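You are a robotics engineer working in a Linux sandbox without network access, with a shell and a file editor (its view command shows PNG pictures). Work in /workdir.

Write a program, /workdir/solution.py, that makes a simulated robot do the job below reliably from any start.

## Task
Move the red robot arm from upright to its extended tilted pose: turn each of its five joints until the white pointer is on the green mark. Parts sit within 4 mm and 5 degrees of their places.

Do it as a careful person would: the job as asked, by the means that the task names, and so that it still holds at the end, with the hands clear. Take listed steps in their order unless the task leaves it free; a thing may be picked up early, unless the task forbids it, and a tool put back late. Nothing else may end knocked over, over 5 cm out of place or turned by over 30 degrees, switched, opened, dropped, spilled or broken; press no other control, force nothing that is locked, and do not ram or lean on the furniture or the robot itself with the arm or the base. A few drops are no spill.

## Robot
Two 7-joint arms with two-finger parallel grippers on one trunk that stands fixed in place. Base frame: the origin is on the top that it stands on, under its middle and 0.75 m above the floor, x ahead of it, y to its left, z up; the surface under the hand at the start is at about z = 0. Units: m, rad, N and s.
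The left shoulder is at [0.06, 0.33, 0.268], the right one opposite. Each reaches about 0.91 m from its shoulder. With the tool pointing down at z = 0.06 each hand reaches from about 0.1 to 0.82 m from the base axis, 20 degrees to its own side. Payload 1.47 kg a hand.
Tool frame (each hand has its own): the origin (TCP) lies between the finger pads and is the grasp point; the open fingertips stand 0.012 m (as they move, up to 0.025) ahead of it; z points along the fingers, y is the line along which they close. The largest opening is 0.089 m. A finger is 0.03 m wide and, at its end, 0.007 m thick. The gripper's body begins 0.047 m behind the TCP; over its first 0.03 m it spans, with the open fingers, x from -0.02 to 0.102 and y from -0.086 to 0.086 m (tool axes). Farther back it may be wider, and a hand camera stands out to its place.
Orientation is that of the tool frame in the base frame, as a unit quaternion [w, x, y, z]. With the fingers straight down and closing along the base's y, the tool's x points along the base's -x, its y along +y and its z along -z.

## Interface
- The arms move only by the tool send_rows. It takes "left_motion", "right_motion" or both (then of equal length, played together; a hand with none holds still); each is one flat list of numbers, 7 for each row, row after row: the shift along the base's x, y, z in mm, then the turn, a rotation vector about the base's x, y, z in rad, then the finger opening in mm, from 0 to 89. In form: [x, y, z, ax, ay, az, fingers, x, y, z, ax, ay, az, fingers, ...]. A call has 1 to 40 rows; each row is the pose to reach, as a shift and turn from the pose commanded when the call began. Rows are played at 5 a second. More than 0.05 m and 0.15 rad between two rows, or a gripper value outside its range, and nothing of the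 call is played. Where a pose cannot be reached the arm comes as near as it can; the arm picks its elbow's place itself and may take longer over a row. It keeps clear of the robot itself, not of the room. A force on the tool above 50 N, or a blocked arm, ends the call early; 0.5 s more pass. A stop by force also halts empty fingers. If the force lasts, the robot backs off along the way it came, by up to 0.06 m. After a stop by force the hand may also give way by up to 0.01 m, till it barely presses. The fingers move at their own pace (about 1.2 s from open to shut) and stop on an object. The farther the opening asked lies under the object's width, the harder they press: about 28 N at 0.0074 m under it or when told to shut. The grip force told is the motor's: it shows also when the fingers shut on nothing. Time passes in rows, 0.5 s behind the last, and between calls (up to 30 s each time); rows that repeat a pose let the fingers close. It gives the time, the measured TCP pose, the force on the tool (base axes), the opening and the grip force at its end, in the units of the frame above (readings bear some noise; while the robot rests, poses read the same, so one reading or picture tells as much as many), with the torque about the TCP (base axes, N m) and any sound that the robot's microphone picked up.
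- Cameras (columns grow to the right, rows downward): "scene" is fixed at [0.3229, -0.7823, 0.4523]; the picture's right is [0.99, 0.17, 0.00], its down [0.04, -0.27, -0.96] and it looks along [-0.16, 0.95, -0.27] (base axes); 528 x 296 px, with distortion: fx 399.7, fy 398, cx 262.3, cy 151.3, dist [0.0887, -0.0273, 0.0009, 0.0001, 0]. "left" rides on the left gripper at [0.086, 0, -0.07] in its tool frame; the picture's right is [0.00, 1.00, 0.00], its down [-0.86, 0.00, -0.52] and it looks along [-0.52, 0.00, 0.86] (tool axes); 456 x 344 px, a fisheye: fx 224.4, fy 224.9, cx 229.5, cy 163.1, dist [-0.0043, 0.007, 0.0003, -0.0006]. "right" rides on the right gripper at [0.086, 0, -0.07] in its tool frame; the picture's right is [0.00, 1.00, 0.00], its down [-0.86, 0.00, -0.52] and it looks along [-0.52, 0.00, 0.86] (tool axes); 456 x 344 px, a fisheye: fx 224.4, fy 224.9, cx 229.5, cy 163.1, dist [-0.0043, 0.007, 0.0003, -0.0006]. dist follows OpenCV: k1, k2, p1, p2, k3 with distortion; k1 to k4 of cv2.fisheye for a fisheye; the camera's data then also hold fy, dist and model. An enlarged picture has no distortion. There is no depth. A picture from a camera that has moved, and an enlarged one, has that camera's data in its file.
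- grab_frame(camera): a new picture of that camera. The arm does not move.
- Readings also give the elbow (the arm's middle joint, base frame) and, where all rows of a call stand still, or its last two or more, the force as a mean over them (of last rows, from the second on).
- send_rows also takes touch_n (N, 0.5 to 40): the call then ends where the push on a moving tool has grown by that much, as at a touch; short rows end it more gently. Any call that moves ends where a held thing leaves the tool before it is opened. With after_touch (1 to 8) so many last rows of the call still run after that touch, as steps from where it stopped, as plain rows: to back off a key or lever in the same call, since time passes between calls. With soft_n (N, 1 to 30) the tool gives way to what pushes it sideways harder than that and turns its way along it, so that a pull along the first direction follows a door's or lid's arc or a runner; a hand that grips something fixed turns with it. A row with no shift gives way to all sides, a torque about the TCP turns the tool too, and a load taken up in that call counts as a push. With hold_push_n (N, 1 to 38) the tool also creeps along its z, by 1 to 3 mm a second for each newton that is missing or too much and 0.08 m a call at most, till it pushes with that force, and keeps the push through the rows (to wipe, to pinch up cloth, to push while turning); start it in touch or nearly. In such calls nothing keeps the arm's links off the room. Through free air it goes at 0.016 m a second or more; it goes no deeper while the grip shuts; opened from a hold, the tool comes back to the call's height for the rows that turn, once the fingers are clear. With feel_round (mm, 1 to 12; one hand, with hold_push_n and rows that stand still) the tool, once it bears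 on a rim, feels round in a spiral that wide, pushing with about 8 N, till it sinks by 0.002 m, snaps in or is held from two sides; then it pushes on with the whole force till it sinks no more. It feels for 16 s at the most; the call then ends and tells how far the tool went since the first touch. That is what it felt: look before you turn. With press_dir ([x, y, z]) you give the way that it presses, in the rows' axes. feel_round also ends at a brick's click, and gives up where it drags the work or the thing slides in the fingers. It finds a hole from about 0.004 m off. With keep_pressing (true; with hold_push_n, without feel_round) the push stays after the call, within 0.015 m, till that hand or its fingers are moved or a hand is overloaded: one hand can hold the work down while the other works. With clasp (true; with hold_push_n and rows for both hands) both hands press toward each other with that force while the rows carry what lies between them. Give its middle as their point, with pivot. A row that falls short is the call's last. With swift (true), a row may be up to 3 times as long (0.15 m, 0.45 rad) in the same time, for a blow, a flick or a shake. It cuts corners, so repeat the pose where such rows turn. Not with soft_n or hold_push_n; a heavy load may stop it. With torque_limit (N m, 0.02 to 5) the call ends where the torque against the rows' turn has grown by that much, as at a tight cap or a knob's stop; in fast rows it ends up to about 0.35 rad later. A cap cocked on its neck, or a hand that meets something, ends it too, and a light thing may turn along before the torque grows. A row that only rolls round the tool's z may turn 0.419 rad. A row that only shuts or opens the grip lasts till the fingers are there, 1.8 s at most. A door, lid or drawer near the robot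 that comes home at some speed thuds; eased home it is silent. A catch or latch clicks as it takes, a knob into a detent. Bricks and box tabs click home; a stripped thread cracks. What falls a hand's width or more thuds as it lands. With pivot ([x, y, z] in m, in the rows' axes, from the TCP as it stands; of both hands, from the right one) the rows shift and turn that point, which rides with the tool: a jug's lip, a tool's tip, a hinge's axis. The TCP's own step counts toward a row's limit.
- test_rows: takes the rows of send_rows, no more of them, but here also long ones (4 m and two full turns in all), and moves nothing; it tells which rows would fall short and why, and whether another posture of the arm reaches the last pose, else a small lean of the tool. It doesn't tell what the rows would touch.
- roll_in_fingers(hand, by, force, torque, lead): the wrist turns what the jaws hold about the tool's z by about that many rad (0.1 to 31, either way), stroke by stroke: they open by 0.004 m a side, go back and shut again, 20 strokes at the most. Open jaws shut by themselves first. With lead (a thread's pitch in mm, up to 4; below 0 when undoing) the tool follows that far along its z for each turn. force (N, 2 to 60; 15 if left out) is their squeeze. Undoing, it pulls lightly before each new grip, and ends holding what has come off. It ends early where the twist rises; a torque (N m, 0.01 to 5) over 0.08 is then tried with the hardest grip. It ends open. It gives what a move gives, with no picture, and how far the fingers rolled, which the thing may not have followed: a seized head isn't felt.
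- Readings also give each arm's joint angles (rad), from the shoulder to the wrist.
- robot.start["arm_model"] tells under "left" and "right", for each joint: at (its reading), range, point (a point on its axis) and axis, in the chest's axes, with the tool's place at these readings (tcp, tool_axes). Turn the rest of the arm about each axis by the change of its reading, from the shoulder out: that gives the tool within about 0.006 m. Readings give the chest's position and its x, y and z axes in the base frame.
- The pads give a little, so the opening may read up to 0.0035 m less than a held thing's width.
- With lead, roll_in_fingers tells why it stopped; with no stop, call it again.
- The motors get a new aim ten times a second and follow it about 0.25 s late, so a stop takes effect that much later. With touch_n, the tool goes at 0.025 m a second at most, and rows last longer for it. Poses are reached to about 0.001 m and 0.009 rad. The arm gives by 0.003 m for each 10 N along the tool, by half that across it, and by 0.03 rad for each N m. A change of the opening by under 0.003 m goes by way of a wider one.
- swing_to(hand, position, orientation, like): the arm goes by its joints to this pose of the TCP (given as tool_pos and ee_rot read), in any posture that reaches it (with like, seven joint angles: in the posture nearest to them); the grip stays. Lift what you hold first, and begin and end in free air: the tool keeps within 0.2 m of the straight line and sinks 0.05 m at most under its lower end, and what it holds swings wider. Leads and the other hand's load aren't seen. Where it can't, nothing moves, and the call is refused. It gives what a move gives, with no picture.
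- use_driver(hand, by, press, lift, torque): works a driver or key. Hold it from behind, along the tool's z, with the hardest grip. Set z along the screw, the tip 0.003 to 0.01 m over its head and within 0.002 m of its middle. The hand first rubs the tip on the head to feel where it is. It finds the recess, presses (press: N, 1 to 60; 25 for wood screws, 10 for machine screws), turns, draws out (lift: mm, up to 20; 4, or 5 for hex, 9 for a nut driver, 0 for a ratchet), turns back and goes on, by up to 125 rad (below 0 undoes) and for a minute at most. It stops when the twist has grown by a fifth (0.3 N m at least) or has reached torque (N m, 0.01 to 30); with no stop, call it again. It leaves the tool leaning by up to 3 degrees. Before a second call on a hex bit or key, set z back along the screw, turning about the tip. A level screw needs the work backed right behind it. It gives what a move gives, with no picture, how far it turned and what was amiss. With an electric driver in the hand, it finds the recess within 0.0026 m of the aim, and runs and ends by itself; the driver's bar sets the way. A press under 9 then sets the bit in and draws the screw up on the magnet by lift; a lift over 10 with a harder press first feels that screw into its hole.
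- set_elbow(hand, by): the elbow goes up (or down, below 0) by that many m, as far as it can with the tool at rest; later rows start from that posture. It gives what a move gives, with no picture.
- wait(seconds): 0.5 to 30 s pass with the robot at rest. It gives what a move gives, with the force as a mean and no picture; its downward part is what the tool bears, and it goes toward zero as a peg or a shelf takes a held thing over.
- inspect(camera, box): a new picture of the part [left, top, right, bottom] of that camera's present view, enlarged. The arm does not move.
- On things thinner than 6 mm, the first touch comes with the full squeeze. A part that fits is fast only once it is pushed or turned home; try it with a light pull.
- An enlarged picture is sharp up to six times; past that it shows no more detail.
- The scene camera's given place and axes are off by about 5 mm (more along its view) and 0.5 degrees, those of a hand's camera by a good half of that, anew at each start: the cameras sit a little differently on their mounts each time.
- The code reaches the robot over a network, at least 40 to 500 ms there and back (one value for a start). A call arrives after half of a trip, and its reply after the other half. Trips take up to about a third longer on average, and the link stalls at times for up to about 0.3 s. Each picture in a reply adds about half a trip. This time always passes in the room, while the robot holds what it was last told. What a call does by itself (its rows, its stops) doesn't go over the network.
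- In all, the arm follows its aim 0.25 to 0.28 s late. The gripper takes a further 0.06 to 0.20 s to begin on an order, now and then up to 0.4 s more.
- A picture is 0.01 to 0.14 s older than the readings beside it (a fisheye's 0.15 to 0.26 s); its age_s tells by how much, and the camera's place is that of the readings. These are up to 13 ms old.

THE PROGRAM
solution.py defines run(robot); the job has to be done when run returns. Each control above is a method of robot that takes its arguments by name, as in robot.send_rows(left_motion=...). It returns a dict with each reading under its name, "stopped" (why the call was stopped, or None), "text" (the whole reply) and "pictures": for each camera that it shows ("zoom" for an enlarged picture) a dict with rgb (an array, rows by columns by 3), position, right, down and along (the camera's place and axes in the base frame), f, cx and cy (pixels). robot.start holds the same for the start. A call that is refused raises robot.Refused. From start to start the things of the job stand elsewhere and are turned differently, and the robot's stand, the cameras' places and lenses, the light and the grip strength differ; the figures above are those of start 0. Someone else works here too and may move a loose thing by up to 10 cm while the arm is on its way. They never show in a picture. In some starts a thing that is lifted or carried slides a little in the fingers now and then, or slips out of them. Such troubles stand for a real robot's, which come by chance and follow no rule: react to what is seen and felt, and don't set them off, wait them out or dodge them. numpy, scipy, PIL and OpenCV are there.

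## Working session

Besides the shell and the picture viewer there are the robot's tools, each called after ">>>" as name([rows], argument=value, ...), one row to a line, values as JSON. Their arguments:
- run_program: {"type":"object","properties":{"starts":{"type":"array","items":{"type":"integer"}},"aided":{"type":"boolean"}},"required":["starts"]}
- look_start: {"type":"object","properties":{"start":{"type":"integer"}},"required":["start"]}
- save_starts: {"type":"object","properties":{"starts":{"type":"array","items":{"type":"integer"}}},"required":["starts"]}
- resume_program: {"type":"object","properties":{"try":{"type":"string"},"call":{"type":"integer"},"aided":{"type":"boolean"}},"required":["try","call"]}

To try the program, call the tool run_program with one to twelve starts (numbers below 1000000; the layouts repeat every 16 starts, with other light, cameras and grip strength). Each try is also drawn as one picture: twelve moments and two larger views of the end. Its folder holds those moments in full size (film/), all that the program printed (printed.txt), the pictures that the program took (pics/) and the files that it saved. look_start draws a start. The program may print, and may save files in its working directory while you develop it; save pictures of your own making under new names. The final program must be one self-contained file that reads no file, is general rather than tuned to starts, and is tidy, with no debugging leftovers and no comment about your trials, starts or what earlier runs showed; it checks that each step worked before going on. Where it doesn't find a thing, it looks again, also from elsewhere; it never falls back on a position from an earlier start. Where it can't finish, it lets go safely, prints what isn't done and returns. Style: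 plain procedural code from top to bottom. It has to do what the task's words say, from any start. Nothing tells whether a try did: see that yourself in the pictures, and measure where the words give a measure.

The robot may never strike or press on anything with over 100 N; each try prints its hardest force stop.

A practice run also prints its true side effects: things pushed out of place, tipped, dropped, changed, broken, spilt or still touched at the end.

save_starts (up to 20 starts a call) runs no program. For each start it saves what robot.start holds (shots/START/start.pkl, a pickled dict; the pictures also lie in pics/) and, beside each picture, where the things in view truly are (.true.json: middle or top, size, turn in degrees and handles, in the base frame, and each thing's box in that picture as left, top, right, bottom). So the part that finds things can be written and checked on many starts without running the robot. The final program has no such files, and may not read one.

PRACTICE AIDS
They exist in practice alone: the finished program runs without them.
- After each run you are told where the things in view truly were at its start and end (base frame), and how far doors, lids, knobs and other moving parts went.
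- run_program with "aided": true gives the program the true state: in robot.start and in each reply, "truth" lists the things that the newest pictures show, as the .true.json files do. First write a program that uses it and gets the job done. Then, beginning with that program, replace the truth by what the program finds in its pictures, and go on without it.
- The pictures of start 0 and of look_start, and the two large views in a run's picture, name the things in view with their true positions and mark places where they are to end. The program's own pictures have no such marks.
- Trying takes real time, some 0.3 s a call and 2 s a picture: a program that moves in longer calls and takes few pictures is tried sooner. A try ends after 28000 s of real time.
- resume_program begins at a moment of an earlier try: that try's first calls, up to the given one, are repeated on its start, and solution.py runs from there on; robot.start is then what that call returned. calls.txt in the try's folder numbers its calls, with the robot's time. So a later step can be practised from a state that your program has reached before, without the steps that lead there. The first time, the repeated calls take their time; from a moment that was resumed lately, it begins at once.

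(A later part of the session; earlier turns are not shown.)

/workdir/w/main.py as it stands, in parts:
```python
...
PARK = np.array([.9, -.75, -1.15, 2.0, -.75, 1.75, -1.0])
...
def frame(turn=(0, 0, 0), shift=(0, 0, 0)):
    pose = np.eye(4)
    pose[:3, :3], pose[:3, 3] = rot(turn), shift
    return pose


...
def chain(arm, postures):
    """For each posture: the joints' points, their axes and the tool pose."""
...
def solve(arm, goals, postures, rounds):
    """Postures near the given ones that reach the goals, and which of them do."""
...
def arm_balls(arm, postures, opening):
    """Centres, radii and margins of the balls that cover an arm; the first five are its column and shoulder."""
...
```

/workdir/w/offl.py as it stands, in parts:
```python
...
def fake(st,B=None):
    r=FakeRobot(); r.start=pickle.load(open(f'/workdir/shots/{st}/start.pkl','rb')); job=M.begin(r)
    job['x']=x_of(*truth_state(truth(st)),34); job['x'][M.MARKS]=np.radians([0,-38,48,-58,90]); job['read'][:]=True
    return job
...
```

```bash
cd /workdir; sed -n 400,900p w/main.py
```

```text
    eye = camera[:3, 3]
    spots, ways, links = edge_points(parts, frames, eye, .003 if reach < .005 else .005)
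    keep = in_sight(parts, view, x, placed(frames, links, spots))
    spots, ways, links = spots[keep], ways[keep], links[keep]
    points, ahead = placed(frames, links, spots), placed(frames, links, spots + ways * 1e-4)
    size = np.linalg.norm(points - eye, axis=1) / view['f']
    across = np.cross(ahead - points, points - eye)
    across *= (size / np.linalg.norm(across, axis=1))[:, None]
    far_a, a, b, far_b = (cast(parts, frames, eye, points + k * across)[1] for k in (-2.5, -.3, .3, 2.5))
    keep = (a != b) & (((a == far_a) & (b == far_b)) | (a >= WHITE) | (b >= WHITE))
    sure = np.isin(a, (RED, GREEN)) | np.isin(b, (RED, GREEN))
    keep &= sure | (reach < .007)
    if keep.sum() < 5:
        return None
    spots, links, points, ahead, across, size, a, b, sure = (
        v[keep] for v in (spots, links, points, ahead, across, size, a, b, sure))
    uv = pixels(view, camera, points)
    tangent = pixels(view, camera, ahead) - uv
    normal = np.c_[tangent[:, 1], -tangent[:, 0]] / np.linalg.norm(tangent, axis=1)[:, None]
    normal *= np.sign((normal * (pixels(view, camera, points + across) - uv)).sum(1))[:, None]

    span = int(2 * np.clip(reach / np.median(size), 2.5, 60))
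    steps = np.arange(-span - 5, span + 6) / 2
    line = sample(view['image'], uv[:, None] + steps[:, None] * normal[:, None])
    jump = np.linalg.norm(line[:, 6:-2] - line[:, 2:-6], axis=2)
    before, after, middle = line[:, 1:-9], line[:, 9:-1], jump[:, 1:-1]
    shade = np.array([0, 0, -1, 0, 0, 1, 0])
    brighter = (shade[b] - shade[a]) * ((a > RED) & (b > RED))
    score = likeness(before, a) * likeness(after, b) * ((after - before).sum(2) * brighter[:, None] >= 0)
    score *= (middle >= jump[:, :-2]) & (middle >= jump[:, 2:]) & (middle > 8)
    score *= np.sqrt(np.minimum(middle / 40, 1)) * (1 - 2 * (steps[5:-5] / span) ** 2)
    best = score.argmax(1)
    left, top, right = (jump[np.arange(len(best)), best + k] for k in range(3))
    offset = steps[5:-5][best] + .25 * (left - right) / np.minimum(left - 2 * top + right, -1e-6)
    found = score.max(1) > .25
    return dict(view=view, spots=spots, links=links, normal=normal, size=size, found=found, sure=sure,
                goal=(uv * normal).sum(1) + offset * found, noise=np.hypot(.5, .0003 / size))


def misses(edges, x):
    points = placed(link_frames(x), edges['links'], edges['spots'])
    return (pixels(edges['view'], camera_frame(edges['view'], x), points) * edges['normal']).sum(1) - edges['goal']


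def fit(parts, views, prior, spread, reaches):
    """One update of the estimate from the pictures; also the share of each link's edges that agree with it."""
    x, trust = prior.copy(), np.linalg.inv(spread)
    for reach in reaches:
        matches = [edges for edges in (match_edges(parts, view, x, reach) for view in views) if edges]
        for edges in matches:
            slot, now = CAMERAS[edges['view']['camera']], misses(edges, x)
            edges['slope'] = np.zeros((len(now), SIZE))
            for k in [*range(16), *range(slot, slot + 6)]:
                edges['slope'][:, k] = (misses(edges, changed(x, k, x[k] + 1e-5)) - now) / 1e-5
        for _ in range(4):
            info, pull = trust.copy(), trust @ (prior - x)
            for edges in matches:
                miss, scale = misses(edges, x), np.maximum(edges['noise'], reach / 3 / edges['size'])
                weight = edges['found'] * (1 + edges['sure']) / 2 / (1 + (miss / scale) ** 2) ** 2 / (4 * edges['noise']) ** 2
                info += edges['slope'].T @ (edges['slope'] * weight[:, None])
                pull -= edges['slope'].T @ (miss * weight)
            x = x + np.linalg.solve(info, pull)
    agree, total = np.zeros(MARK + 5), np.zeros(MARK + 5)
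    for edges in matches:
        np.add.at(agree, edges['links'], edges['found'] & (abs(misses(edges, x)) < 2 * edges['noise']))
        np.add.at(total, edges['links'], 1)
    return dict(x=x, spread=np.linalg.inv(info), agree=agree, total=total, matches=matches)


def plausible(result):
    agree, total = result['agree'][:MARK], result['total'][:MARK]
    return agree.sum() > max(150, .55 * total.sum()) and (agree[UPPER:] + 10 > .45 * total[UPPER:]).all()


def red_cover(views, points):
    """For each set of points inside red parts, how red the pictures are there."""
    score = 0
    for view in views:
        red = cv2.GaussianBlur(redness(view['image']), (0, 0), view['f'] / 150)
        uv = np.clip(pixels(view, camera_frame(view, np.zeros(SIZE)), points) + 1.5, 0, np.array(red.shape[::-1]) + 1).astype(int)
        score = score + np.pad(red, 1)[uv[..., 1], uv[..., 0]]
    return np.sqrt(score + .3).mean(-1)


def red_probes(x):
    probes = [(TURRET, (0, 0, .08)), (TURRET, (0, -.024, .1)), (WRIST, (0, 0, 0)), (WRIST, (.02, 0, 0)), (WRIST, (.038, 0, 0))]
    probes += [(UPPER, (u, 0, z)) for u in (-.014, .014) for z in (0, .04, .08, .12)]
    probes += [(FORE, (u, .023, z)) for u in (.02, .05, .08, .11) for z in (-.011, .011)]
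    return placed(link_frames(x), *(np.array(column) for column in zip(*probes)))


def base_guesses(views, x):
    """The likeliest places and turns of the base anywhere between our arms, for the joint angles in x."""
    probes = red_probes(changed(x, slice(0, 6), (0, 0, .012, 0, 0, 0)))
    places = np.array(list(itertools.product(np.arange(.06, .5, .012), np.arange(-.33, .34, .012), [0])))
    yaws = np.radians(np.arange(0, 360, 7.5))
    scores = np.array([red_cover(views, places[:, None] + probes @ rot((0, 0, yaw)).T) for yaw in yaws])
    guesses = []
    for _ in range(4):
        turn, place = np.unravel_index(scores.argmax(), scores.shape)
        guesses.append(changed(x, slice(0, 6), (*places[place, :2], .012, 0, 0, yaws[turn])))
        scores[np.ix_(np.cos(yaws - yaws[turn]) > .95, np.linalg.norm(places - places[place], axis=1) < .03)] = 0
    return guesses


def take(job, camera, centre=None, radius=None):
    """A whole picture, or an enlarged one of the ball round a point; None if that is out of view."""
    robot, lens = job['robot'], job['robot'].start['pictures'][camera]
    if centre is None:
        picture = robot.grab_frame(camera=camera)['pictures'][camera]
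    else:
        pose = job['mounts'][camera] if camera == 'scene' else tool_pose(job, camera) @ job['mounts'][camera]
        size = np.array(lens['rgb'].shape[1::-1])
        half = np.clip(lens['f'] * radius / np.linalg.norm(centre - pose[:3, 3]), 25, 95)
        middle = pixels(lens, pose, centre)
        corners = np.clip([middle - half, middle + half], 0, size).astype(int)
        if (corners[1] - corners[0]).min() < half:
            return None
        picture = robot.inspect(camera=camera, box=corners.ravel().tolist())['pictures']['zoom']
    balls = [arm_balls(job['arms'][hand], posture(job, hand)[None], job['now'][hand + '_opening']) for hand in HANDS]
    return dict(picture, camera=camera, image=cv2.GaussianBlur(picture['rgb'].astype(np.float32), (0, 0), .6),
                balls=(np.concatenate([b[0][0] for b in balls]), np.concatenate([b[1] for b in balls])))


def close_ups(job, camera):
    frames = link_frames(job['x'])
    lower, upper = placed(frames, [BASE, FORE], np.array([(0, 0, .085), (.095, .01, 0)]))
    if camera == 'scene':
        return [take(job, camera, lower, .095), take(job, camera, upper, .09)]
    return [take(job, camera, lower, .115), take(job, camera, upper, .135)]


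def known_parts(job):
    return [part for part in PARTS if part['link'] < MARK or job['read'][part['link'] - MARK]]


def loosen(job, base, joints):
    """Allow for the base having moved by about so many m, and the joints by so many rad."""
    doubt = np.r_[base, base, base / 2, base * 5, base * 5, base * 5, np.broadcast_to(joints, 5), [.001] * 5, [1e-4] * 18]
    job['spread'] = job['spread'] + np.diag(doubt ** 2)


def look(job, hand, focus=None):
    """Update the estimate from this hand's camera and the scene camera; search afresh if it no longer fits."""
    job['now'] = job['robot'].wait(seconds=.5)
    views = close_ups(job, hand) if focus is None else [take(job, hand), take(job, hand, focus, .08)]
    views = [view for view in views + close_ups(job, 'scene') if view]
    loosen(job, .0007, .003)
    result = fit(known_parts(job), views, job['x'], job['spread'], (.008, .004, .0025, .0015))
    if not plausible(result):
        result = refind(job, views + [take(job, camera) for camera in CAMERAS])
    if result:
        job.update(x=result['x'], spread=result['spread'], agree=result['agree'])
        read_marks(job, views)
    return result is not None


def refind(job, views):
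    """Fit from many first guesses: the last estimate, the last turn gone otherwise, the base moved."""
    loosen(job, .012, .03)
    x, parts = job['x'], known_parts(job)
    guesses = [x] if job['found'] else []
    if job['turned']:
        joint, before = job['turned']
        guesses += [changed(x, 6 + joint, before + (x[6 + joint] - before) * share) for share in (.8, .6, .4, .2, 0)]
    best = None
    for guess in guesses + base_guesses([view for view in views if 'model' in view], x):
        result = fit(parts, views, guess, job['spread'], (.025, .016, .01, .006, .004, .0025, .0015))
        if best is None or result['agree'].sum() > best['agree'].sum():
            best = result
        if plausible(best) and best['agree'].sum() > .7 * best['total'].sum():
            break
    return best if plausible(best) else None


def read_marks(job, views):
    """Search the dials whose green mark is still unknown, all the way round."""
    angles = np.radians(np.arange(-180, 180, 1.5))
    for joint in np.flatnonzero(~job['read']):
        ring = np.array([link_frames(changed(job['x'], 11 + joint, angle))[MARK + joint] for angle in angles])
        points = carry(ring, MARK_SPOTS[joint:joint + 1])[:, 0]
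        for view in views:
            seen = in_sight(PARTS[:-5], view, job['x'], points)
            uv = pixels(view, camera_frame(view, job['x']), points)
            weight = seen * np.minimum(np.linalg.norm(uv - np.roll(uv, 1, 0), axis=1), 1.5) ** 2
            job['green'][joint] += weight * greenness(sample(view['image'], uv[None])[0]), weight
        green, weight = job['green'][joint]
        share = sum(np.roll(green / (weight + .1), k) for k in range(-3, 4))
        if share.max() > 3:
            job['x'][11 + joint], job['read'][joint] = angles[share.argmax()], True
            job['spread'][11 + joint, 11 + joint] = np.radians(3) ** 2


# ---------------------------------------------------------------- moving

def posture(job, hand):
    return np.array(job['now'][hand + '_joint angles'])


def tool_pose(job, hand):
    w, x, y, z = job['now'][hand + '_ee_rot']
    return frame(Rotation.from_quat([x, y, z, w]).as_rotvec(), job['now'][hand + '_tool_pos'])


def rows_for(start, poses, opening):
    rows, last = [], start
    for pose in poses:
        shift, turn = difference(last, pose)
        count = int(max(np.linalg.norm(shift) / .025, np.linalg.norm(turn) / .1)) + 1
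        for t in np.arange(1, count + 1) / count:
            between = frame(turn * t, last[:3, 3] + shift * t)
            between[:3, :3] = between[:3, :3] @ last[:3, :3]
            offset, angle = difference(start, between)
            rows += [*offset * 1000, *angle, opening * 1000]
        last = pose
    return [float(value) for value in rows]


def move(job, hand, poses, opening, **guard):
    """Go through the poses in straight lines; False if the move was stopped."""
    job['now'] = job['robot'].send_rows(**{hand + '_motion': rows_for(job['aim'][hand], poses, opening)}, **guard)
    job['aim'][hand] = tool_pose(job, hand) if job['now']['stopped'] else poses[-1]
    return not job['now']['stopped']


def set_fingers(job, hand, opening):
    move(job, hand, [job['aim'][hand]], opening)
    job['now'] = job['robot'].wait(seconds=.5)


def swing(job, hand, target, pose):
    x, y, z, w = Rotation.from_matrix(pose[:3, :3]).as_quat().tolist()
    try:
        job['now'] = job['robot'].swing_to(hand=hand, position=pose[:3, 3].tolist(), orientation=[w, x, y, z], like=target.tolist())
    except job['robot'].Refused:
        return False
    job['aim'][hand] = tool_pose(job, hand) if job['now']['stopped'] else pose
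    return not job['now']['stopped']


def travel(job, hand, target, pose=None):
    """Bring an arm to a posture through free air, by way of other postures where the direct way is not clear."""
    arm, opening = job['arms'][hand], job['now'][hand + '_opening']
    pose = chain(arm, target[None])[2][0] if pose is None else pose

    def room(a, b):
        way = a + (b - a) * np.linspace(0, 1, int(abs(b - a).max() / .06) + 3)[:, None]
        gaps = clearance(job, hand, way, opening, job['x'])
        ease = np.minimum(np.minimum(abs(way - here).max(1), abs(way - target).max(1)) * .06 - .005, .015)
        return (gaps - ease).min() - min(0, gaps[0] if a is here else 0)

    for _ in range(4):
        here = posture(job, hand)
        ends = np.array([here, target])
        lifted = chain(arm, ends)[2]
        lifted[:, 2, 3] = np.maximum(lifted[:, 2, 3] + .06, .45)
        high = solve(arm, lifted, ends, 15)[0]
        routes = [[], [high[0]], [high[1]], [*high]]
        for _ in range(40):
            via = np.clip((high[0] + high[1]) / 2 + job['dice'].normal(0, .3, 7), *arm['limits'].T)
            routes += [[via], [high[0], via, high[1]]]
        routes += [[high[0], PARK, high[1]]]
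        for route in routes[job['dice'].integers(1, 12) if job['refused'] else 0:]:
            stops = [here, *route, target]
            if all(room(a, b) > 0 for a, b in zip(stops, stops[1:])):
                break
        else:
            return False
        poses = [*chain(arm, np.array(stops))[2][1:-1], pose]
        job['refused'] = not all(swing(job, hand, stop, goal) for stop, goal in zip(stops[1:], poses))
        if not job['refused']:
            return True
    return False


def park(job, hand):
    if abs(posture(job, hand) - PARK).max() > .5 or np.linalg.norm(difference(tool_pose(job, hand), chain(job['arms'][hand], PARK[None])[2][0])[0]) > .02:
        if not travel(job, hand, PARK):
            raise GiveUp(f'the {hand} arm found no clear way back')


def bring(job, hand, target, pose):
    park(job, other_hand(hand))
    return travel(job, hand, target, pose)


# ---------------------------------------------------------------- planning

def rank_paths(job, paths, states, opening, costs):
    """Try tool paths (one pose for each state of the red arm) with both arms; the clear ones, best first."""
    seeds = np.array([(a, b, c, 2, 0, 1.5, roll) for a, b, c in ((.9, -.4, -.3), (1.6, -.9, -.8), (.2, -.3, .7)) for roll in (-2, 0, 2)])
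    options = []
    for hand in HANDS:
        arm = job['arms'][hand]
        which = np.repeat(np.arange(len(paths)), len(seeds))
        first, reached = solve(arm, paths[which, 0], np.tile(seeds, (len(paths), 1)), 22)
        distinct = np.unique(np.c_[which, np.round(first / .5)][reached], axis=0, return_index=True)[1]
        which, first = which[reached][distinct], first[reached][distinct]
        now, gap, spare = first, np.full(len(which), np.inf), np.full(len(which), np.inf)
        for step, x in enumerate(states):
            if not len(which):
                break
            now, reached = solve(arm, paths[which, step], now, 4)
            gap = np.minimum(gap, clearance(job, hand, now, opening, x))
            spare = np.minimum(spare, np.minimum(now - arm['limits'][:, 0], arm['limits'][:, 1] - now).min(1))
            keep = reached & (gap > 0) & (spare > .03)
            which, first, now, gap, spare = (v[keep] for v in (which, first, now, gap, spare))
        for k, start, room, slack in zip(which, first, gap, spare):
            cost = costs[k] - 25 * min(room, .025) - 1.5 * min(slack, .4) + .06 * abs(start - posture(job, hand)).max()
            cost += .15 * abs(start[[0, 2, 4]] - seeds[0, [0, 2, 4]]).sum() + .15 * (hand != job['hand'])
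            options.append(dict(cost=cost, hand=hand, index=k, posture=start, pose=paths[k, 0], room=room))
    return sorted(options, key=lambda option: option['cost'])


def grip_pose(centre, closing, approach, back, flip):
    closing = np.array(closing) * flip
    pose = np.eye(4)
    pose[:3] = np.c_[np.cross(closing, approach), closing, approach, np.array(centre) - back * approach]
    return pose


def grips_for(joint):
    """Families of grips (link, width, extra cost, tool poses in the link's frame) by which a joint can be turned."""
    def leaning(axis, degrees, approach=(0, 0, -1)):
        return rot(np.radians(degrees) * np.array(axis)) @ approach

    forearm = [grip_pose((.063, .0234, 0), (0, 1, 0), leaning((0, 1, 0), lean), .008, flip)
               for lean in (-30, -20, -10, 0, 10, 20, 30) for flip in (1, -1)]
    upper = [grip_pose((0, side, .13), (1, 0, 0), leaning((1, 0, 0), lean), .008, flip)
             for side, lean in ((-.009, 0), (-.015, 0), (-.013, 15), (-.015, 30), (-.016, 45)) for flip in (1, -1)]
    claw = {}
    for width, closing, rear in ((.044, (0, 1, 0), .008), (.021, (0, 0, 1), .0135)):
        claw[width] = []
        for face, lean, flip in itertools.product((1, -1), (-45, -30, -15, 0, 15, 30, 45), (1, -1)):
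            c, s = np.cos(np.radians(lean)), np.sin(np.radians(lean))
            approach = c * face * np.cross(closing, (1, 0, 0)) - [s, 0, 0]
            centre = (rear + .015 * c + max(.016 * s, -.017 * s * (width < .03)), 0, 0)
            claw[width].append(grip_pose(centre, closing, approach, .008, flip))
    if joint in (0, 2):
        return [(FORE, .018, 0, forearm)]
    if joint == 1:
        return [(UPPER, .0425, 0, upper), (FORE, .018, 2, forearm)]
    return [(CLAW, width, 0, poses) for width, poses in claw.items()]


def sweep(x, joint, goal, step):
    count = int(abs(goal - x[6 + joint]) / step) + 2
    return [changed(x, 6 + joint, angle) for angle in np.linspace(x[6 + joint], goal, count)]


def plan_turn(job, x, joint, goal):
    """The ways to turn one joint to an angle, best first."""
    states = sweep(x, joint, goal, np.radians(9))
    if min(red_clearance(job, state) for state in sweep(x, joint, goal, np.radians(3))) < min(job['spare'], red_clearance(job, x) - .002):
        return []
    options = []
    for link, width, extra, grips in grips_for(joint):
        held = np.array([link_frames(state)[link] @ np.array(grips) for state in states])
        paths = np.swapaxes(np.array([*(backed(held[0], HOVER * t) for t in (1, .6, .3)), *held,
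                                      *(backed(held[-1], HOVER * t) for t in (.3, .6, 1))]), 0, 1)
        lean = np.arccos(np.clip(-paths[..., 2, 2].min(1), -1, 1))
        usable = np.flatnonzero(lean < np.radians(75))
        if len(usable):
            squareness = np.array([abs(grips[k][0, 2]) if link != UPPER else abs(grips[k][1, 2]) for k in usable])
            for option in rank_paths(job, paths[usable], [x] * 3 + states + states[-1:] * 3, width + .026,
                                     extra + lean[usable] ** 2 + .4 * squareness):
                options.append(dict(option, link=link, width=width, grip=grips[usable[option['index']]]))
    return sorted(options, key=lambda option: option['cost'])


def next_goal(x, joint):
    """A long turn is made in equal stages, with a new grip for each."""
    error = x[11 + joint] - x[6 + joint]
    return x[6 + joint] + error / np.ceil(abs(error) / np.radians(55 if joint == 4 else 70))


def plan_order(job, x, joints, dead=None):
    """An order of turns, each of them possible, that puts these joints on their marks; None if there is none."""
    dead = set() if dead is None else dead
    if not joints:
        return []
    for joint in joints:
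        goal = next_goal(x, joint)
        after = changed(x, 6 + joint, goal)
        key = tuple(np.round(after[JOINTS], 2))
        if key not in dead and plan_turn(job, x, joint, goal):
            rest = plan_order(job, after, [k for k in joints if abs(after[11 + k] - after[6 + k]) > 1e-6], dead)
            if rest is not None:
                return [joint] + rest
            dead.add(key)
    return None


def plan_view(job, wanted, earlier):
    """Camera poses on the dials' side that show the wanted dials well and differ from the earlier ones."""
    x, frames = job['x'], link_frames(job['x'])
    centre = placed(frames, [TURRET, FORE], np.array([(0, 0, .11), (.07, 0, 0)])).mean(0)
    spots, owners = [], []
    for joint in wanted:
        angles = x[11 + joint] + np.radians([-8, 0, 8]) if job['read'][joint] else \
            np.radians(np.arange(-180, 180, 1.5))[job['green'][joint, 1] < .3][::4]
        spots += [carry(link_frames(changed(x, 11 + joint, angle))[MARK + joint], MARK_SPOTS[joint:joint + 1])[0] for angle in angles]
        owners += [1 / len(angles)] * len(angles) if len(angles) else []
    poses, costs = [], []
    for around, above in itertools.product((-50, -25, 0, 20, 40, 60), (25, 40, 55, 70)):
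        a, b = np.radians(around), np.radians(above)
        out = frames[TURRET, :3, :3] @ [-np.sin(a) * np.cos(b), np.cos(a) * np.cos(b), np.sin(b)]
        side = np.cross(out, [0, 0, 1]) / np.linalg.norm(np.cross(out, [0, 0, 1]))
        shown = (cast(PARTS[:-5], frames, centre + .3 * out, np.array(spots))[0] > .996) @ owners if spots else 0
        cost = .5 * abs(a) + 1.2 * abs(b - .6) - 1.5 * shown + sum(2 * max(0, out @ old - .8) / .2 for old in earlier)
        for distance, nod, roll in itertools.product((.27, .33), (.15, -.1), (0, -.6, .6)):
            camera = np.eye(4)
            camera[:3] = np.c_[side, np.cross(-out, side), -out, centre + distance * out]
            poses.append(camera @ frame((0, 0, roll)) @ frame((-nod, 0, 0)))
            costs.append(cost + .3 * abs(roll) + 4 * abs(distance - .29) + .2 * (nod < 0))
    tools = np.array(poses) @ np.linalg.inv(job['mounts']['left'])
    options = rank_paths(job, tools[:, None], [x], .089, costs)
    return [dict(option, out=-poses[option['index']][:3, 2]) for option in options if option['room'] > .012]


# ---------------------------------------------------------------- the job

def begin(robot):
    job = dict(robot=robot, now=robot.start, arms={hand: arm_model(robot.start, hand) for hand in HANDS}, hand=None,
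               x=changed(np.zeros(SIZE), JOINTS, UPRIGHT), found=False, turned=None, refused=False,
               read=np.zeros(5, bool), green=np.zeros((5, 2, 240)), give=GIVE.copy(), floor=.09, spare=.006,
               dice=np.random.default_rng(0), mounts={})
    job['aim'] = {hand: tool_pose(job, hand) for hand in HANDS}
    for camera in CAMERAS:
        pose = camera_frame(dict(robot.start['pictures'][camera], camera=camera), job['x'])
        job['mounts'][camera] = pose if camera == 'scene' else np.linalg.inv(job['aim'][camera]) @ pose
    scene, hand = [.005, .005, .009, .009, .009, .009], [.003, .003, .006, .005, .005, .005]
    job['spread'] = np.diag(np.r_[[.002] * 6, .06, [.01] * 4, [.001] * 5, scene, hand, hand] ** 2)
    return job


def find_red_arm(job):
    """Raise both hands over everything and look down between the arms, from further places if need be."""
    for hand in HANDS:
        raised = changed(job['aim'][hand], (2, 3), .46)
        if not move(job, hand, [raised], .089):
            raise GiveUp(f'the {hand} hand could not be raised')
    for ahead, aside, yaw in ((.25, .2, .7), (.34, .2, 1.4), (.18, .26, .9)):
        for hand in HANDS:
            side = 1 if hand == 'left' else -1
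            pose = frame((0, 0, -side * yaw), (ahead, side * aside, .47)) @ frame((0, np.pi, 0))
            if not move(job, hand, [pose], .089):
                raise GiveUp(f'the {hand} hand was stopped on its way')
        job['now'] = job['robot'].wait(seconds=.5)
        result = refind(job, [take(job, camera) for camera in CAMERAS])
        if result:
            job.update(x=result['x'], spread=result['spread'], found=True)
            return
    raise GiveUp('the red arm was not found')


def view_dials(job, wanted, earlier):
    """Look at the dials from a new place."""
    for option in plan_view(job, wanted, earlier)[:12:2]:
        hand = option['hand']
        if job['now'][hand + '_opening'] < .08 and clearance(job, hand, posture(job, hand)[None], .089, job['x'])[0] > 0:
            set_fingers(job, hand, .089)
        if bring(job, hand, option['posture'], option['pose']):
            job['hand'] = hand
            earlier.append(option['out'])
            return look(job, hand)
    return False


def doubt(job):
    """How uncertain the gap between each pointer and its mark is."""
    gap = np.eye(SIZE)[MARKS] - np.eye(SIZE)[JOINTS]
    return np.where(job['read'], np.sqrt(np.diag(gap @ job['spread'] @ gap.T)), np.inf)


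def survey(job):
    """Look from two places at least, and on until every pointer and every mark is well seen."""
    earlier, good, seen = [], 0, np.zeros(5, bool)
    for _ in range(7):
        wanted = np.flatnonzero(~seen | (doubt(job) > np.radians(1)))
        if good >= 2 and not len(wanted):
            return True
        if view_dials(job, wanted, earlier):
            good += 1
            seen |= job['agree'][MARK:] >= 3
    return good > 0 and job['read'].all()


def turn_joint(job, joint):
    """Grip the link behind a joint, turn it toward its mark, let go and look; False if no way was open."""
    options = plan_turn(job, job['x'], joint, next_goal(job['x'], joint))
    tried = set()
    for option in options:
        hand, opening = option['hand'], option['width'] + .026
        if (hand, option['link'], option['index']) in tried or len(tried) >= 6:
            continue
        tried.add((hand, option['link'], option['index']))
        if not bring(job, hand, option['posture'], option['pose']):
            continue
        job['hand'] = hand
        planned = backed(option['pose'], -HOVER)
```

```bash
cd /workdir; sed -n 900,1000p w/main.py; cat w/lib.py; cat w/offl.py; cat solution.py; cat w/rect.py; cat w/t3.py | head -60
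```

```text
        planned = backed(option['pose'], -HOVER)
        if not look(job, hand, planned[:3, 3]):
            return True
        x = job['x']
        start, goal = x[6 + joint], next_goal(x, joint)
        way = np.sign(goal - start)
        held = [link_frames(state)[option['link']] @ option['grip']
                for state in sweep(x, joint, goal + way * job['give'][joint], np.radians(4))]
        if np.linalg.norm(held[0][:3, 3] - planned[:3, 3]) > .02:
            return True
        rows = rows_for(job['aim'][hand], [backed(held[0], HOVER), *held[::2], held[-1], backed(held[-1], HOVER)], opening)
        job['test'] = job['robot'].test_rows(**{hand + '_motion': rows})
        if 'short' in job['test']['text'] and False:
            continue

        move(job, hand, [backed(held[0], HOVER * .8)], opening)
        set_fingers(job, hand, opening)
        reached = move(job, hand, [held[0]], opening, touch_n=8)
        if reached:
            set_fingers(job, hand, 0)
            reached = abs(job['now'][hand + '_opening'] - option['width']) < .006
        if reached:
            finished = move(job, hand, held[1:], 0, touch_n=25)
            shift, turn = difference(held[0], job['aim'][hand])
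            job['turned'] = joint, start
            job['x'] = changed(x, 6 + joint, goal if finished else start + way * np.linalg.norm(turn))
        set_fingers(job, hand, opening)
        move(job, hand, [backed(job['aim'][hand], HOVER)], opening, touch_n=12)
        loosen(job, .003, np.radians(1 + 3 * np.eye(5)[joint]))
        if look(job, hand, held[-1 if reached else 0][:3, 3]) and reached and finished:
            short = way * (goal - job['x'][6 + joint])
            job['give'][joint] = np.clip(job['give'][joint] + .6 * short, 0, np.radians(8))
        job['turned'] = None
        return True
    return False


def errors(job):
    return job['x'][MARKS] - job['x'][JOINTS]


def set_pose(job):
    find_red_arm(job)
    if not survey(job):
        raise GiveUp('not all of the green marks were found')
    for _ in range(6):
        joints = [joint for joint in (4, 0, 1, 2, 3) if abs(errors(job)[joint]) > AIM]
        if not joints:
            return
        order = plan_order(job, job['x'], joints) or joints
        for joint in order:
            if abs(errors(job)[joint]) > AIM:
                turn_joint(job, joint)
        survey(job)


def run(robot):
    job = begin(robot)
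    try:
        set_pose(job)
        for hand in HANDS:
            park(job, hand)
    except GiveUp as reason:
        print('Stopped:', reason)
    print(np.degrees(errors(job)).round(1))
import numpy as np, pickle
from scipy.spatial.transform import Rotation as Rot
np.set_printoptions(precision=3,suppress=True,linewidth=200)
def rv(v): return Rot.from_rotvec(v).as_matrix()
def q2R(q): return Rot.from_quat([q[1],q[2],q[3],q[0]]).as_matrix()
def R2q(R):
    q=Rot.from_matrix(R).as_quat(); return [float(q[3]),float(q[0]),float(q[1]),float(q[2])]
def unit(v): v=np.array(v,float); return v/np.linalg.norm(v)
CP=np.array([0.086,0,-0.07]); CA=unit([-0.5177,0,0.8556])
def view_pose(target,az,el,dist,tilt):
    "camera at azimuth az, elevation el from the target; tool leaning by tilt toward the target"
    h=np.array([np.cos(az),np.sin(az),0]); cam=np.array(target)+dist*(h*np.cos(el)+np.array([0,0,np.sin(el)]))
    z=-h*np.sin(tilt)+np.array([0,0,-np.cos(tilt)]); x=h*np.cos(tilt)+np.array([0,0,-np.sin(tilt)])
    R=np.c_[x,np.cross(z,x),z]
    return cam-R@CP,R
def project(p,X):
    d=np.atleast_2d(X)-p['position']; x=d@p['right']; y=d@p['down']; z=d@p['along']
    m=p.get('model')
    if m=='fisheye':
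        r=np.hypot(x,y)+1e-12; t=np.arctan2(r,z); k=p['dist']; s=t*(1+k[0]*t**2+k[1]*t**4+k[2]*t**6+k[3]*t**8)/r; a=x*s;b=y*s
    else:
        a=x/z;b=y/z
        if m=='radial':
            k=p['dist']; r2=a*a+b*b; s=1+k[0]*r2+k[1]*r2**2+k[4]*r2**3
            a,b=a*s+2*k[2]*a*b+k[3]*(r2+2*a*a), b*s+k[2]*(r2+2*b*b)+2*k[3]*a*b
    return np.c_[p['cx']+p['f']*a,p['cy']+p.get('fy',p['f'])*b]
class H:
    def __init__(s,robot):
        s.r=robot; s.last=robot.start; s.cmd={}; s.open={}; s.T={}; s.log=[]
        s.note(robot.start)
        for h in('left','right'):
            s.cmd[h]=(np.array(s.last[h+'_tool_pos']),q2R(s.last[h+'_ee_rot'])); s.open[h]=89
    def note(s,r):
        s.last=r
        for t in r.get('truth',[]) or []: s.T[t['name']]=t
    def state(s):
        T=s.T; return 'base %s yaw %s tilt %s | '%(T['robot arm']['centre'],T['robot arm']['yaw'],T['robot arm']['tilt'])+' '.join(str(T[n]['now']) if n in T else '?' for n in['arm turret','upper arm','forearm','wrist','gripper'])
    def path(s,h,poses,op=None,**kw):
        for i in range(0,len(poses),40):
            p0,R0=s.cmd[h]; rows=[]
            if op is not None: s.open[h]=op
            for p,R in poses[i:i+40]:
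                rows+=list((p-p0)*1000)+list(Rot.from_matrix(R@R0.T).as_rotvec())+[s.open[h]]
            r=s.r.send_rows(**{h+'_motion':[float(x) for x in rows]},**kw); s.note(r)
            if r['stopped'] or kw:
                s.cmd[h]=(np.array(r[h+'_tool_pos']),q2R(r[h+'_ee_rot']))
                if r['stopped']: print('STOPPED',r['stopped']); return r
            else: s.cmd[h]=poses[i:i+40][-1]
        return r
    def go(s,h,p,R,op=None,step=0.03,**kw):
        p0,R0=s.cmd[h]; w=Rot.from_matrix(R@R0.T).as_rotvec()
        n=int(max(np.linalg.norm(p-p0)/step,np.linalg.norm(w)/0.14))+1
        return s.path(h,[(p0+(p-p0)*t,rv(w*t)@R0) for t in np.arange(1,n+1)/n],op,**kw)
    def swing(s,h,p,R,**kw):
        r=s.r.swing_to(hand=h,position=[float(x) for x in p],orientation=R2q(R),**kw); s.note(r); s.cmd[h]=(np.array(p),R); return r
    def zoom(s,cam,X,half,pic):
        u,v=project(pic,X)[0]; hh,w=pic['rgb'].shape[:2]; hv=half*hh/w
        r=s.r.inspect(camera=cam,box=[int(max(u-half,0)),int(max(v-hv,0)),int(min(u+half,w)),int(min(v+hv,hh))]); s.note(r)
        return r['pictures']['zoom']
    def ft(s,h):
        r=s.last; return 'F %s M %s open %s grip %s'%(r[h+'_ft_force'],r[h+'_ft_torque'],r[h+'_opening'],r[h+'_grip_force'])
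def T4(R=np.eye(3),p=(0,0,0)):
    M=np.eye(4); M[:3,:3]=R; M[:3,3]=p; return M
def links(B,q):
    "frames (u,v,z) of turret, upper, fore, wrist, gripper; q in degrees"
    q=np.radians(q); F=[B@T4(rv([0,0,q[0]]))]
    F.append(F[-1]@T4(rv([0,-q[1],0]),(0,0,.125))); F.append(F[-1]@T4(rv([0,-q[2],0]),(0,0,.13)))
    F.append(F[-1]@T4(rv([0,-q[3],0]),(.12,0,0))); F.append(F[-1]@T4(rv([-q[4],0,0]),(.044,0,0)))
    return F
def truth_state(T):
    q=[T[n]['now'] if n in T else 45. for n in['arm turret','upper arm','forearm','wrist','gripper']]
    S,E,W,G=[np.array(T[n]['pivot']) for n in['upper arm','forearm','wrist','gripper']]
    from scipy.optimize import least_squares
    c=np.array(T['robot arm']['centre'])
    def mk(x): return T4(rv([x[3],x[4],0])@rv([0,0,x[5]]),x[:3])
    def res(x):
        B=mk(x); F=links(B,q)
        r=[F[i+1][:3,3]-P for i,P in enumerate([S,E,W,G])]+[(B@[0,0,.035,1])[:3]-c,(-F[1][:3,1]-T['upper arm']['axis'])*0.1]
        r+=[(F[2]@[.06,.023,0,1])[:3]-T['forearm']['handles'][0],(F[1]@[0,0,.065,1])[:3]-T['upper arm']['handles'][0]]
        return np.concatenate(r)
    x=least_squares(res,[*c,0,0,np.radians(T['robot arm']['yaw']-180)]).x
    return mk(x),np.array(q)
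from rect import *
import main as M, time
from t3 import x_of
class FakeRobot: pass
def fake(st,B=None):
    r=FakeRobot(); r.start=pickle.load(open(f'/workdir/shots/{st}/start.pkl','rb')); job=M.begin(r)
    job['x']=x_of(*truth_state(truth(st)),34); job['x'][M.MARKS]=np.radians([0,-38,48,-58,90]); job['read'][:]=True
    return job
if __name__=='__main__':
    for st in range(16):
        job=fake(st); x=job['x']
        if st==0:
            for h in M.HANDS:
                p,a,t=M.chain(job['arms'][h],M.PARK[None]); print(t[0],p[0,3],p[0,4])
        t=time.time(); goal=M.changed(x,M.JOINTS,x[M.MARKS])
        o=M.plan_order(job,x,[4,0,1,2,3]) if M.red_clearance(job,goal)>.003 else None
        v=M.plan_view(job,range(5),[])
        print(st,'goal room %.3f'%M.red_clearance(job,goal),o,'views',len(v),'%.1fs'%(time.time()-t),end=' ')
        for j in o or []:
            g=M.next_goal(x,j); op=M.plan_turn(job,x,j,g); x=M.changed(x,6+j,g); print('| %d:%s%d n%d c%.1f r%.0f'%(j,op[0]['hand'][0],op[0]['link'],len(op),op[0]['cost'],op[0]['room']*1000),end=' ')
        print(flush=True)
import sys,time; sys.path.insert(0,'/workdir/w')
from lib import *
def run(robot):
    s=H(robot); T=s.T; B,q=truth_state(T); h='right'
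    def look(tag):
        f=s.ft(h); s.note(robot.grab_frame(camera='scene')); print(tag,f,s.state())
    def pose(q,G,k,up=0):
        M=links(B,q)[k]@G@T4(p=(0,0,-up)); return M[:3,3],M[:3,:3]
    def turn(q0,q1,G,k,n=8,**kw):
        s.path(h,[pose(q0+(q1-q0)*t,G,k) for t in np.arange(1,n+1)/n]+[pose(q1,G,k)]*0,**kw)
    D=np.diag([-1.,1,-1])
    s.go('left',np.array([0.3,0.4,0.45]),s.cmd['left'][1])
    G=T4(D,(.062,.023,0.0))
    s.go(h,s.cmd[h][0]*[1,1,0]+[0,0,0.42],s.cmd[h][1])
    s.go(h,*pose(q,G,2,0.1),op=45); s.go(h,*pose(q,G,2),step=0.015); look('down')
    s.path(h,[s.cmd[h]],op=0); look('shut')
    robot.grab_frame(camera=h)
    for d in [(-5,0,0),(-20,0,0),(-20,0,0),(0,0,5),(0,0,15),(0,-5,0),(0,-15,0),(0,-10,15),(0,-10,15)]:
        q1=q+np.r_[d,0,0]; turn(q,q1,G,2,n=6); q=q1; look(str(q))
    s.path(h,[s.cmd[h]],op=45); look('open')
    s.go(h,*pose(q,G,2,0.1)); look('up')
    G=T4(D,(.02,0,0.0))
    s.go(h,*pose(q,G,4,0.1),op=60); s.go(h,*pose(q,G,4),step=0.015); look('down')
    s.path(h,[s.cmd[h]],op=0); look('shut')
    for d in [(0,-10),(0,-15),(0,25),(0,20),(-5,0),(-15,0),(-15,0),(0,20)]:
        q1=q+np.r_[0,0,0,d]; turn(q,q1,G,4,n=6); q=q1; look(str(q))
    s.path(h,[s.cmd[h]],op=60); look('open')
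    s.go(h,*pose(q,G,4,0.1)); look('up')
import sys; sys.path.insert(0,'/workdir/w')
from lib import *
import cv2
def rect(p,O,a,b,ra,rb,s=4,grid=True):
    A,B=np.meshgrid(np.arange(ra[0]*s,ra[1]*s)/s,np.arange(rb[1]*s,rb[0]*s,-1)/s)
    X=O+A.reshape(-1,1)*a/1000+B.reshape(-1,1)*b/1000
    uv=project(p,X).astype(np.float32)
    im=cv2.remap(p['rgb'][...,::-1].copy(),uv[:,0].reshape(A.shape),uv[:,1].reshape(A.shape),cv2.INTER_CUBIC)
    im=(255*(im/255.)**0.7).astype(np.uint8)
    if grid:
        for x in range(-300,300,10):
            for y in range(-300,300,10):
                if ra[0]<=x<ra[1] and rb[0]<y<=rb[1]: cv2.circle(im,(int((x-ra[0])*s),int((rb[1]-y)*s)),2 if x%50==0 and y%50==0 else 1,(255,255,0),-1)
    return im
def ray(p,uv):
    return unit(p['along']+(uv[0]-p['cx'])/p['f']*p['right']+(uv[1]-p['cy'])/p['f']*p['down'])
def tri(obs):
    A=0;b=0
    for p,uv in obs:
        d=ray(p,uv); M=np.eye(3)-np.outer(d,d); A=A+M; b=b+M@p['position']
    X=np.linalg.solve(A,b)
    return X,[float(np.linalg.norm(np.cross(X-p['position'],ray(p,uv)))*1000) for p,uv in obs]
import json,glob
def load(f):
    p=json.load(open(f.replace('.png','.json')))
    for k in('position','right','down','along','dist'):
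        if k in p: p[k]=np.array(p[k])
    p['rgb']=cv2.imread(f)[...,::-1].copy(); return p
def truth(i):
    T={}
    for c in ['scene','left','right']:
        for t in json.load(open(f'/workdir/shots/{i%16}/pics/000_{c}.true.json'))['things']: T[t['name']]=t
    return T
from rect import *
import see,time
from see import *
def x_of(B,q,n=29):
    x=np.zeros(n); x[:3]=B[:3,3]; zz=B[:3,2]; x[3],x[4]=-zz[1],zz[0]; R=rot((x[3],x[4],0)).T@B[:3,:3]; x[5]=np.arctan2(R[1,0],R[0,0]); x[6:11]=np.radians(q); return x
SP=np.diag(np.r_[[.002]*3,[.005]*2,.02,[.01]*5,[.005,.005,.008,.01,.01,.01],[.003]*3,[.006]*3,[.003]*3,[.006]*3]**2)
if __name__=='__main__':
    o,T=pickle.load(open('runs/004_start1/views.pkl','rb'))
    x0=x_of(*truth_state(truth(1)))
    V=[prep(p,17) for i,p in enumerate(o) if i%5>1]
    t=time.time(); x,P,M=fit(build(DIM),V,x0,SP); print(time.time()-t,(x-x0)*1000,np.sqrt(np.diag(P))*1000)
    cv2.imwrite('w/m.png',np.vstack([np.hstack([draw(M[i],x,1.4) for i in r]) for r in((3,4,8),(9,10,11))]))
```

View /workdir/start0/pics/000_scene.png

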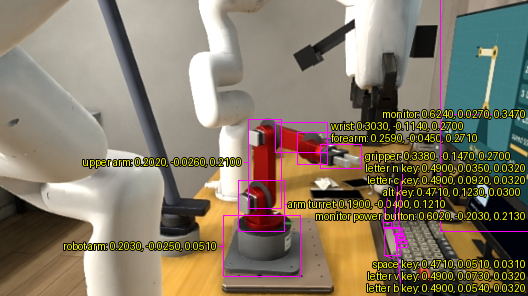

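```bash
cd /workdir; cat > w/t5.py <<'E'
from offl import *
job=fake(0)
for h in M.HANDS:
    arm=job['arms'][h]
    print(h, arm['limits'].T, job['robot'].start['arm_model'][h]['range'])
    for q1 in (0,.5,.9,1.3,1.6,2.0,-.5,-1):
        q=M.PARK.copy(); q[0]=q1
        c,r,m=M.arm_balls(arm,q[None],.089); print(q1,c[0,4],c[0,8],M.chain(arm,q[None])[2][0,:3,3])
arm=job['arms']['left']
for p in [(.3,.42,.5),(.25,.45,.52),(.33,.45,.5)]:
  for yaw in (0,-.7,.7):
    g=M.frame((0,0,yaw),p)@M.frame((0,np.pi,0))
    for s in ([.9,-.75,-1.15,2,-.75,1.75,-1],[.6,-.2,0,2,0,1.4,-2],[0,-.2,0,2,0,1.4,-2]):
        q,ok=M.solve(arm,g[None],np.array([s],float),30); print(p,yaw,q[0],ok,M.arm_balls(arm,q,.089)[0][0,[4,8]].ravel())
E
python w/t5.py; cat runs/005_start1/calls.txt | head -20; ls runs/005_start1; tail -30 runs/005_start1/printed.txt
```

```text
left [[-2.954 -1.925 -2.954  0.5   -2.954  0.3   -2.954]
 [ 2.954  1.959  2.954  2.95   2.954  2.8    2.954]] [[-3.05433, 3.05433], [-2.02458, 2.05949], [-3.05433, 3.05433], [-0.05236, 3.15905], [-3.05433, 3.05433], [-1.65806, 3.10669], [-3.05433, 3.05433]]
0 [0.06  0.278 0.268] [-0.124  0.378  0.497] [0.021 0.717 0.283]
0.5 [0.035 0.284 0.268] [-0.078  0.46   0.497] [0.212 0.688 0.283]
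0.9 [0.019 0.298 0.268] [-0.017  0.504  0.497] [0.339 0.601 0.283]
1.3 [0.01  0.316 0.268] [0.057 0.52  0.497] [0.423 0.471 0.283]
1.6 [0.008 0.331 0.268] [0.113 0.512 0.497] [0.448 0.357 0.283]
2.0 [0.013 0.352 0.268] [0.18  0.477 0.497] [0.428 0.204 0.283]
-0.5 [0.085 0.284 0.268] [-0.124  0.284  0.497] [-0.16   0.651  0.283]
-1 [0.104 0.302 0.268] [-0.08   0.201  0.497] [-0.287  0.506  0.283]
right [[-2.954 -1.925 -2.954  0.5   -2.954  0.3   -2.954]
 [ 2.954  1.959  2.954  2.95   2.954  2.8    2.954]] [[-3.05433, 3.05433], [-2.02458, 2.05949], [-3.05433, 3.05433], [-0.05236, 3.15905], [-3.05433, 3.05433], [-1.65806, 3.10669], [-3.05433, 3.05433]]
0 [ 0.06  -0.278  0.268] [-0.124 -0.378  0.497] [ 0.021 -0.717  0.283]
0.5 [ 0.035 -0.284  0.268] [-0.079 -0.46   0.497] [ 0.212 -0.689  0.283]
0.9 [ 0.019 -0.298  0.268] [-0.017 -0.504  0.497] [ 0.339 -0.601  0.283]
1.3 [ 0.01  -0.316  0.268] [ 0.057 -0.52   0.497] [ 0.423 -0.471  0.283]
1.6 [ 0.008 -0.332  0.268] [ 0.113 -0.513  0.497] [ 0.448 -0.358  0.283]
2.0 [ 0.013 -0.352  0.268] [ 0.18  -0.478  0.497] [ 0.428 -0.204  0.283]
-0.5 [ 0.085 -0.284  0.268] [-0.125 -0.284  0.497] [-0.16  -0.651  0.283]
-1 [ 0.104 -0.302  0.268] [-0.08  -0.201  0.497] [-0.287 -0.507  0.283]
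(0.3, 0.42, 0.5) 0 [ 1.337 -0.968 -0.532  1.647 -0.593  2.298 -2.547] [ True] [0.009 0.318 0.268 0.036 0.546 0.471]
(0.3, 0.42, 0.5) 0 [ 0.747 -0.724 -0.489  1.701 -0.363  2.075 -2.954] [ True] [ 0.025  0.292  0.268 -0.04   0.456  0.518]
(0.3, 0.42, 0.5) 0 [ 0.746 -0.724 -0.488  1.701 -0.363  2.074 -2.954] [ True] [ 0.025  0.292  0.268 -0.04   0.456  0.518]
(0.3, 0.42, 0.5) -0.7 [ 1.697 -1.124 -0.447  1.595 -0.712  2.502 -2.954] [ True] [0.008 0.336 0.268 0.113 0.569 0.437]
(0.3, 0.42, 0.5) -0.7 [ 1.697 -1.124 -0.447  1.595 -0.712  2.502 -2.954] [ True] [0.008 0.336 0.268 0.113 0.569 0.437]
(0.3, 0.42, 0.5) -0.7 [ 1.696 -1.124 -0.447  1.596 -0.712  2.502 -2.954] [ True] [0.008 0.336 0.268 0.113 0.569 0.437]
(0.3, 0.42, 0.5) 0.7 [ 1.133 -0.876 -0.543  1.67  -0.514  2.203 -1.999] [ True] [0.013 0.308 0.268 0.001 0.519 0.49 ]
(0.3, 0.42, 0.5) 0.7 [ 0.442 -0.637 -0.389  1.716 -0.252  2.013 -2.427] [ True] [ 0.038  0.283  0.268 -0.054  0.406  0.532]
(0.3, 0.42, 0.5) 0.7 [-0.002 -0.564 -0.186  1.726 -0.107  1.969 -2.643] [ True] [ 0.06   0.278  0.268 -0.053  0.339  0.543]
(0.25, 0.45, 0.52) 0 [ 1.235 -0.992 -0.443  1.589 -0.569  2.413 -2.606] [ True] [0.011 0.313 0.268 0.009 0.544 0.468]
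(0.25, 0.45, 0.52) 0 [ 0.779 -0.825 -0.458  1.637 -0.423  2.23  -2.954] [ True] [ 0.024  0.293  0.268 -0.054  0.475  0.501]
(0.25, 0.45, 0.52) 0 [ 0.779 -0.825 -0.458  1.637 -0.423  2.23  -2.954] [ True] [ 0.024  0.293  0.268 -0.054  0.475  0.501]
(0.25, 0.45, 0.52) -0.7 [ 1.624 -1.121 -0.344  1.529 -0.651  2.616 -2.954] [ True] [0.008 0.333 0.268 0.091 0.571 0.44 ]
(0.25, 0.45, 0.52) -0.7 [ 1.624 -1.121 -0.344  1.529 -0.651  2.616 -2.954] [ True] [0.008 0.333 0.268 0.091 0.571 0.44 ]
(0.25, 0.45, 0.52) -0.7 [ 1.624 -1.121 -0.344  1.529 -0.651  2.616 -2.954] [ True] [0.008 0.333 0.268 0.091 0.571 0.44 ]
(0.25, 0.45, 0.52) 0.7 [ 1.032 -0.916 -0.464  1.613 -0.508  2.323 -2.068] [ True] [ 0.015  0.303  0.268 -0.024  0.517  0.483]
(0.25, 0.45, 0.52) 0.7 [ 0.465 -0.728 -0.403  1.659 -0.317  2.146 -2.461] [ True] [ 0.037  0.283  0.268 -0.073  0.42   0.519]
(0.25, 0.45, 0.52) 0.7 [-0.003 -0.631 -0.248  1.677 -0.166  2.075 -2.726] [ True] [ 0.06   0.278  0.268 -0.072  0.342  0.534]
(0.33, 0.45, 0.5) 0 [ 1.379 -0.945 -0.619  1.562 -0.681  2.298 -2.652] [ True] [0.009 0.32  0.268 0.05  0.544 0.474]
(0.33, 0.45, 0.5) 0 [ 0.942 -0.717 -0.638  1.61  -0.468  2.092 -2.954] [ True] [ 0.018  0.299  0.268 -0.009  0.478  0.516]
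(0.33, 0.45, 0.5) 0 [ 0.939 -0.716 -0.637  1.611 -0.467  2.091 -2.954] [ True] [ 0.018  0.299  0.268 -0.009  0.478  0.517]
(0.33, 0.45, 0.5) -0.7 [ 1.886 -1.184 -0.414  1.478 -0.899  2.645 -2.954] [ True] [0.011 0.346 0.268 0.159 0.564 0.423]
(0.33, 0.45, 0.5) -0.7 [ 1.885 -1.184 -0.415  1.478 -0.898  2.644 -2.954] [ True] [0.011 0.346 0.268 0.158 0.564 0.423]
(0.33, 0.45, 0.5) -0.7 [ 1.881 -1.183 -0.417  1.479 -0.897  2.641 -2.954] [ True] [0.011 0.346 0.268 0.157 0.564 0.423]
(0.33, 0.45, 0.5) 0.7 [ 1.201 -0.848 -0.646  1.585 -0.593  2.201 -2.082] [ True] [0.012 0.311 0.268 0.02  0.52  0.493]
(0.33, 0.45, 0.5) 0.7 [ 0.43  -0.533 -0.478  1.639 -0.257  1.973 -2.533] [ True] [ 0.038  0.283  0.268 -0.029  0.397  0.544]
(0.33, 0.45, 0.5) 0.7 [-0.027 -0.453 -0.237  1.649 -0.11   1.932 -2.721] [ True] [ 0.061  0.278  0.268 -0.022  0.34   0.554]
1 2.6 s send_rows
2 3.7 s send_rows
3 6.0 s send_rows
4 8.0 s send_rows
5 8.2 s grab_frame
6 9.7 s send_rows
7 9.9 s grab_frame
8 10.1 s grab_frame
9 12.0 s send_rows
10 12.2 s grab_frame
11 14.1 s send_rows
12 14.3 s grab_frame
13 16.2 s send_rows
14 16.4 s grab_frame
15 18.4 s send_rows
16 18.5 s grab_frame
17 20.5 s send_rows
18 20.7 s grab_frame
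19 22.6 s send_rows
20 22.8 s grab_frame
calls.txt
film
film.png
pics
printed.txt
solution.py
up F [1.2, 0.1, 0.1] M [-0.03, -0.01, 0.0] open 0.0457 grip 0.0 base [0.241, 0.018, 0.051] yaw 166.0 tilt 0 | 1.0 -34.4 35.2 -0.9 -0.0
down F [0.6, 0.2, 0.2] M [-0.01, -0.01, -0.03] open 0.0601 grip 0.1 base [0.241, 0.018, 0.051] yaw 166.0 tilt 0 | 1.0 -34.4 35.2 -0.9 -0.0
shut F [-0.1, 0.0, 1.0] M [0.02, 0.01, 0.02] open 0.0444 grip 22.0 base [0.241, 0.017, 0.051] yaw 166.0 tilt 0 | 1.0 -34.4 35.2 -1.2 0.1
[  0.  -40.   49.6  -0.1 -10. ] F [-1.2, 0.8, 0.3] M [-0.02, -0.1, -0.04] open 0.0444 grip 21.1 base [0.241, 0.017, 0.051] yaw 166.0 tilt 1 | 1.0 -34.4 35.2 -0.1 -9.5
[  0.  -40.   49.6  -0.1 -25. ] F [1.8, 1.2, 0.4] M [0.03, 0.05, -0.29] open 0.0444 grip 21.4 base [0.241, 0.017, 0.051] yaw 166.0 tilt 1 | 1.0 -34.4 35.2 1.8 -24.4
[  0.  -40.   49.6  -0.1   0. ] F [-1.3, -0.2, 0.5] M [0.05, 0.15, 0.19] open 0.0444 grip 21.9 base [0.241, 0.017, 0.051] yaw 166.0 tilt 0 | 1.0 -34.4 34.7 0.1 -0.1
[  0.  -40.   49.6  -0.1  20. ] F [-0.6, 0.1, -1.1] M [0.01, 0.13, 0.35] open 0.0444 grip 21.4 base [0.241, 0.018, 0.051] yaw 166.0 tilt 0 | 1.0 -34.5 34.7 1.6 20.1
[  0.  -40.   49.6  -5.1  20. ] F [-0.6, -0.6, 0.8] M [0.03, 0.05, 0.29] open 0.0444 grip 21.7 base [0.241, 0.018, 0.051] yaw 166.0 tilt 0 | 1.0 -34.5 34.6 -2.0 20.3
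[  0.  -40.   49.6 -20.1  20. ] F [7.3, -1.9, 0.1] M [0.02, -0.02, 0.09] open 0.0444 grip 22.0 base [0.241, 0.018, 0.051] yaw 166.0 tilt 0 | 1.0 -34.5 34.3 -16.4 20.6
STOPPED stopped in row 3 (right hand): the arm was blocked (hand on something outside); the commanded pose is now the measured one
[  0.  -40.   49.6 -35.1  20. ] F [6.9, -3.0, 0.7] M [-0.02, 0.0, 0.1] open 0.0444 grip 21.4 base [0.241, 0.018, 0.051] yaw 166.0 tilt 0 | 1.0 -34.5 34.2 -22.9 20.4
Traceback (most recent call last):
  File "solution.py", line 26, in run
    q1=q+np.r_[0,0,0,d]; turn(q,q1,G,4,n=6); q=q1; look(str(q))
                         ~~~~^^^^^^^^^^^^^^
  File "solution.py", line 10, in turn
    s.path(h,[pose(q0+(q1-q0)*t,G,k) for t in np.arange(1,n+1)/n]+[pose(q1,G,k)]*0,**kw)
    ~~~~~~^^^^^^^^^^^^^^^^^^^^^^^^^^^^^^^^^^^^^^^^^^^^^^^^^^^^^^^^^^^^^^^^^^^^^^^^^^^^^^
  File "/workdir/w/lib.py", line 44, in path
    r=s.r.send_rows(**{h+'_motion':[float(x) for x in rows]},**kw); s.note(r)
Refused: row 1 steps farther than a row can; nothing moved
```

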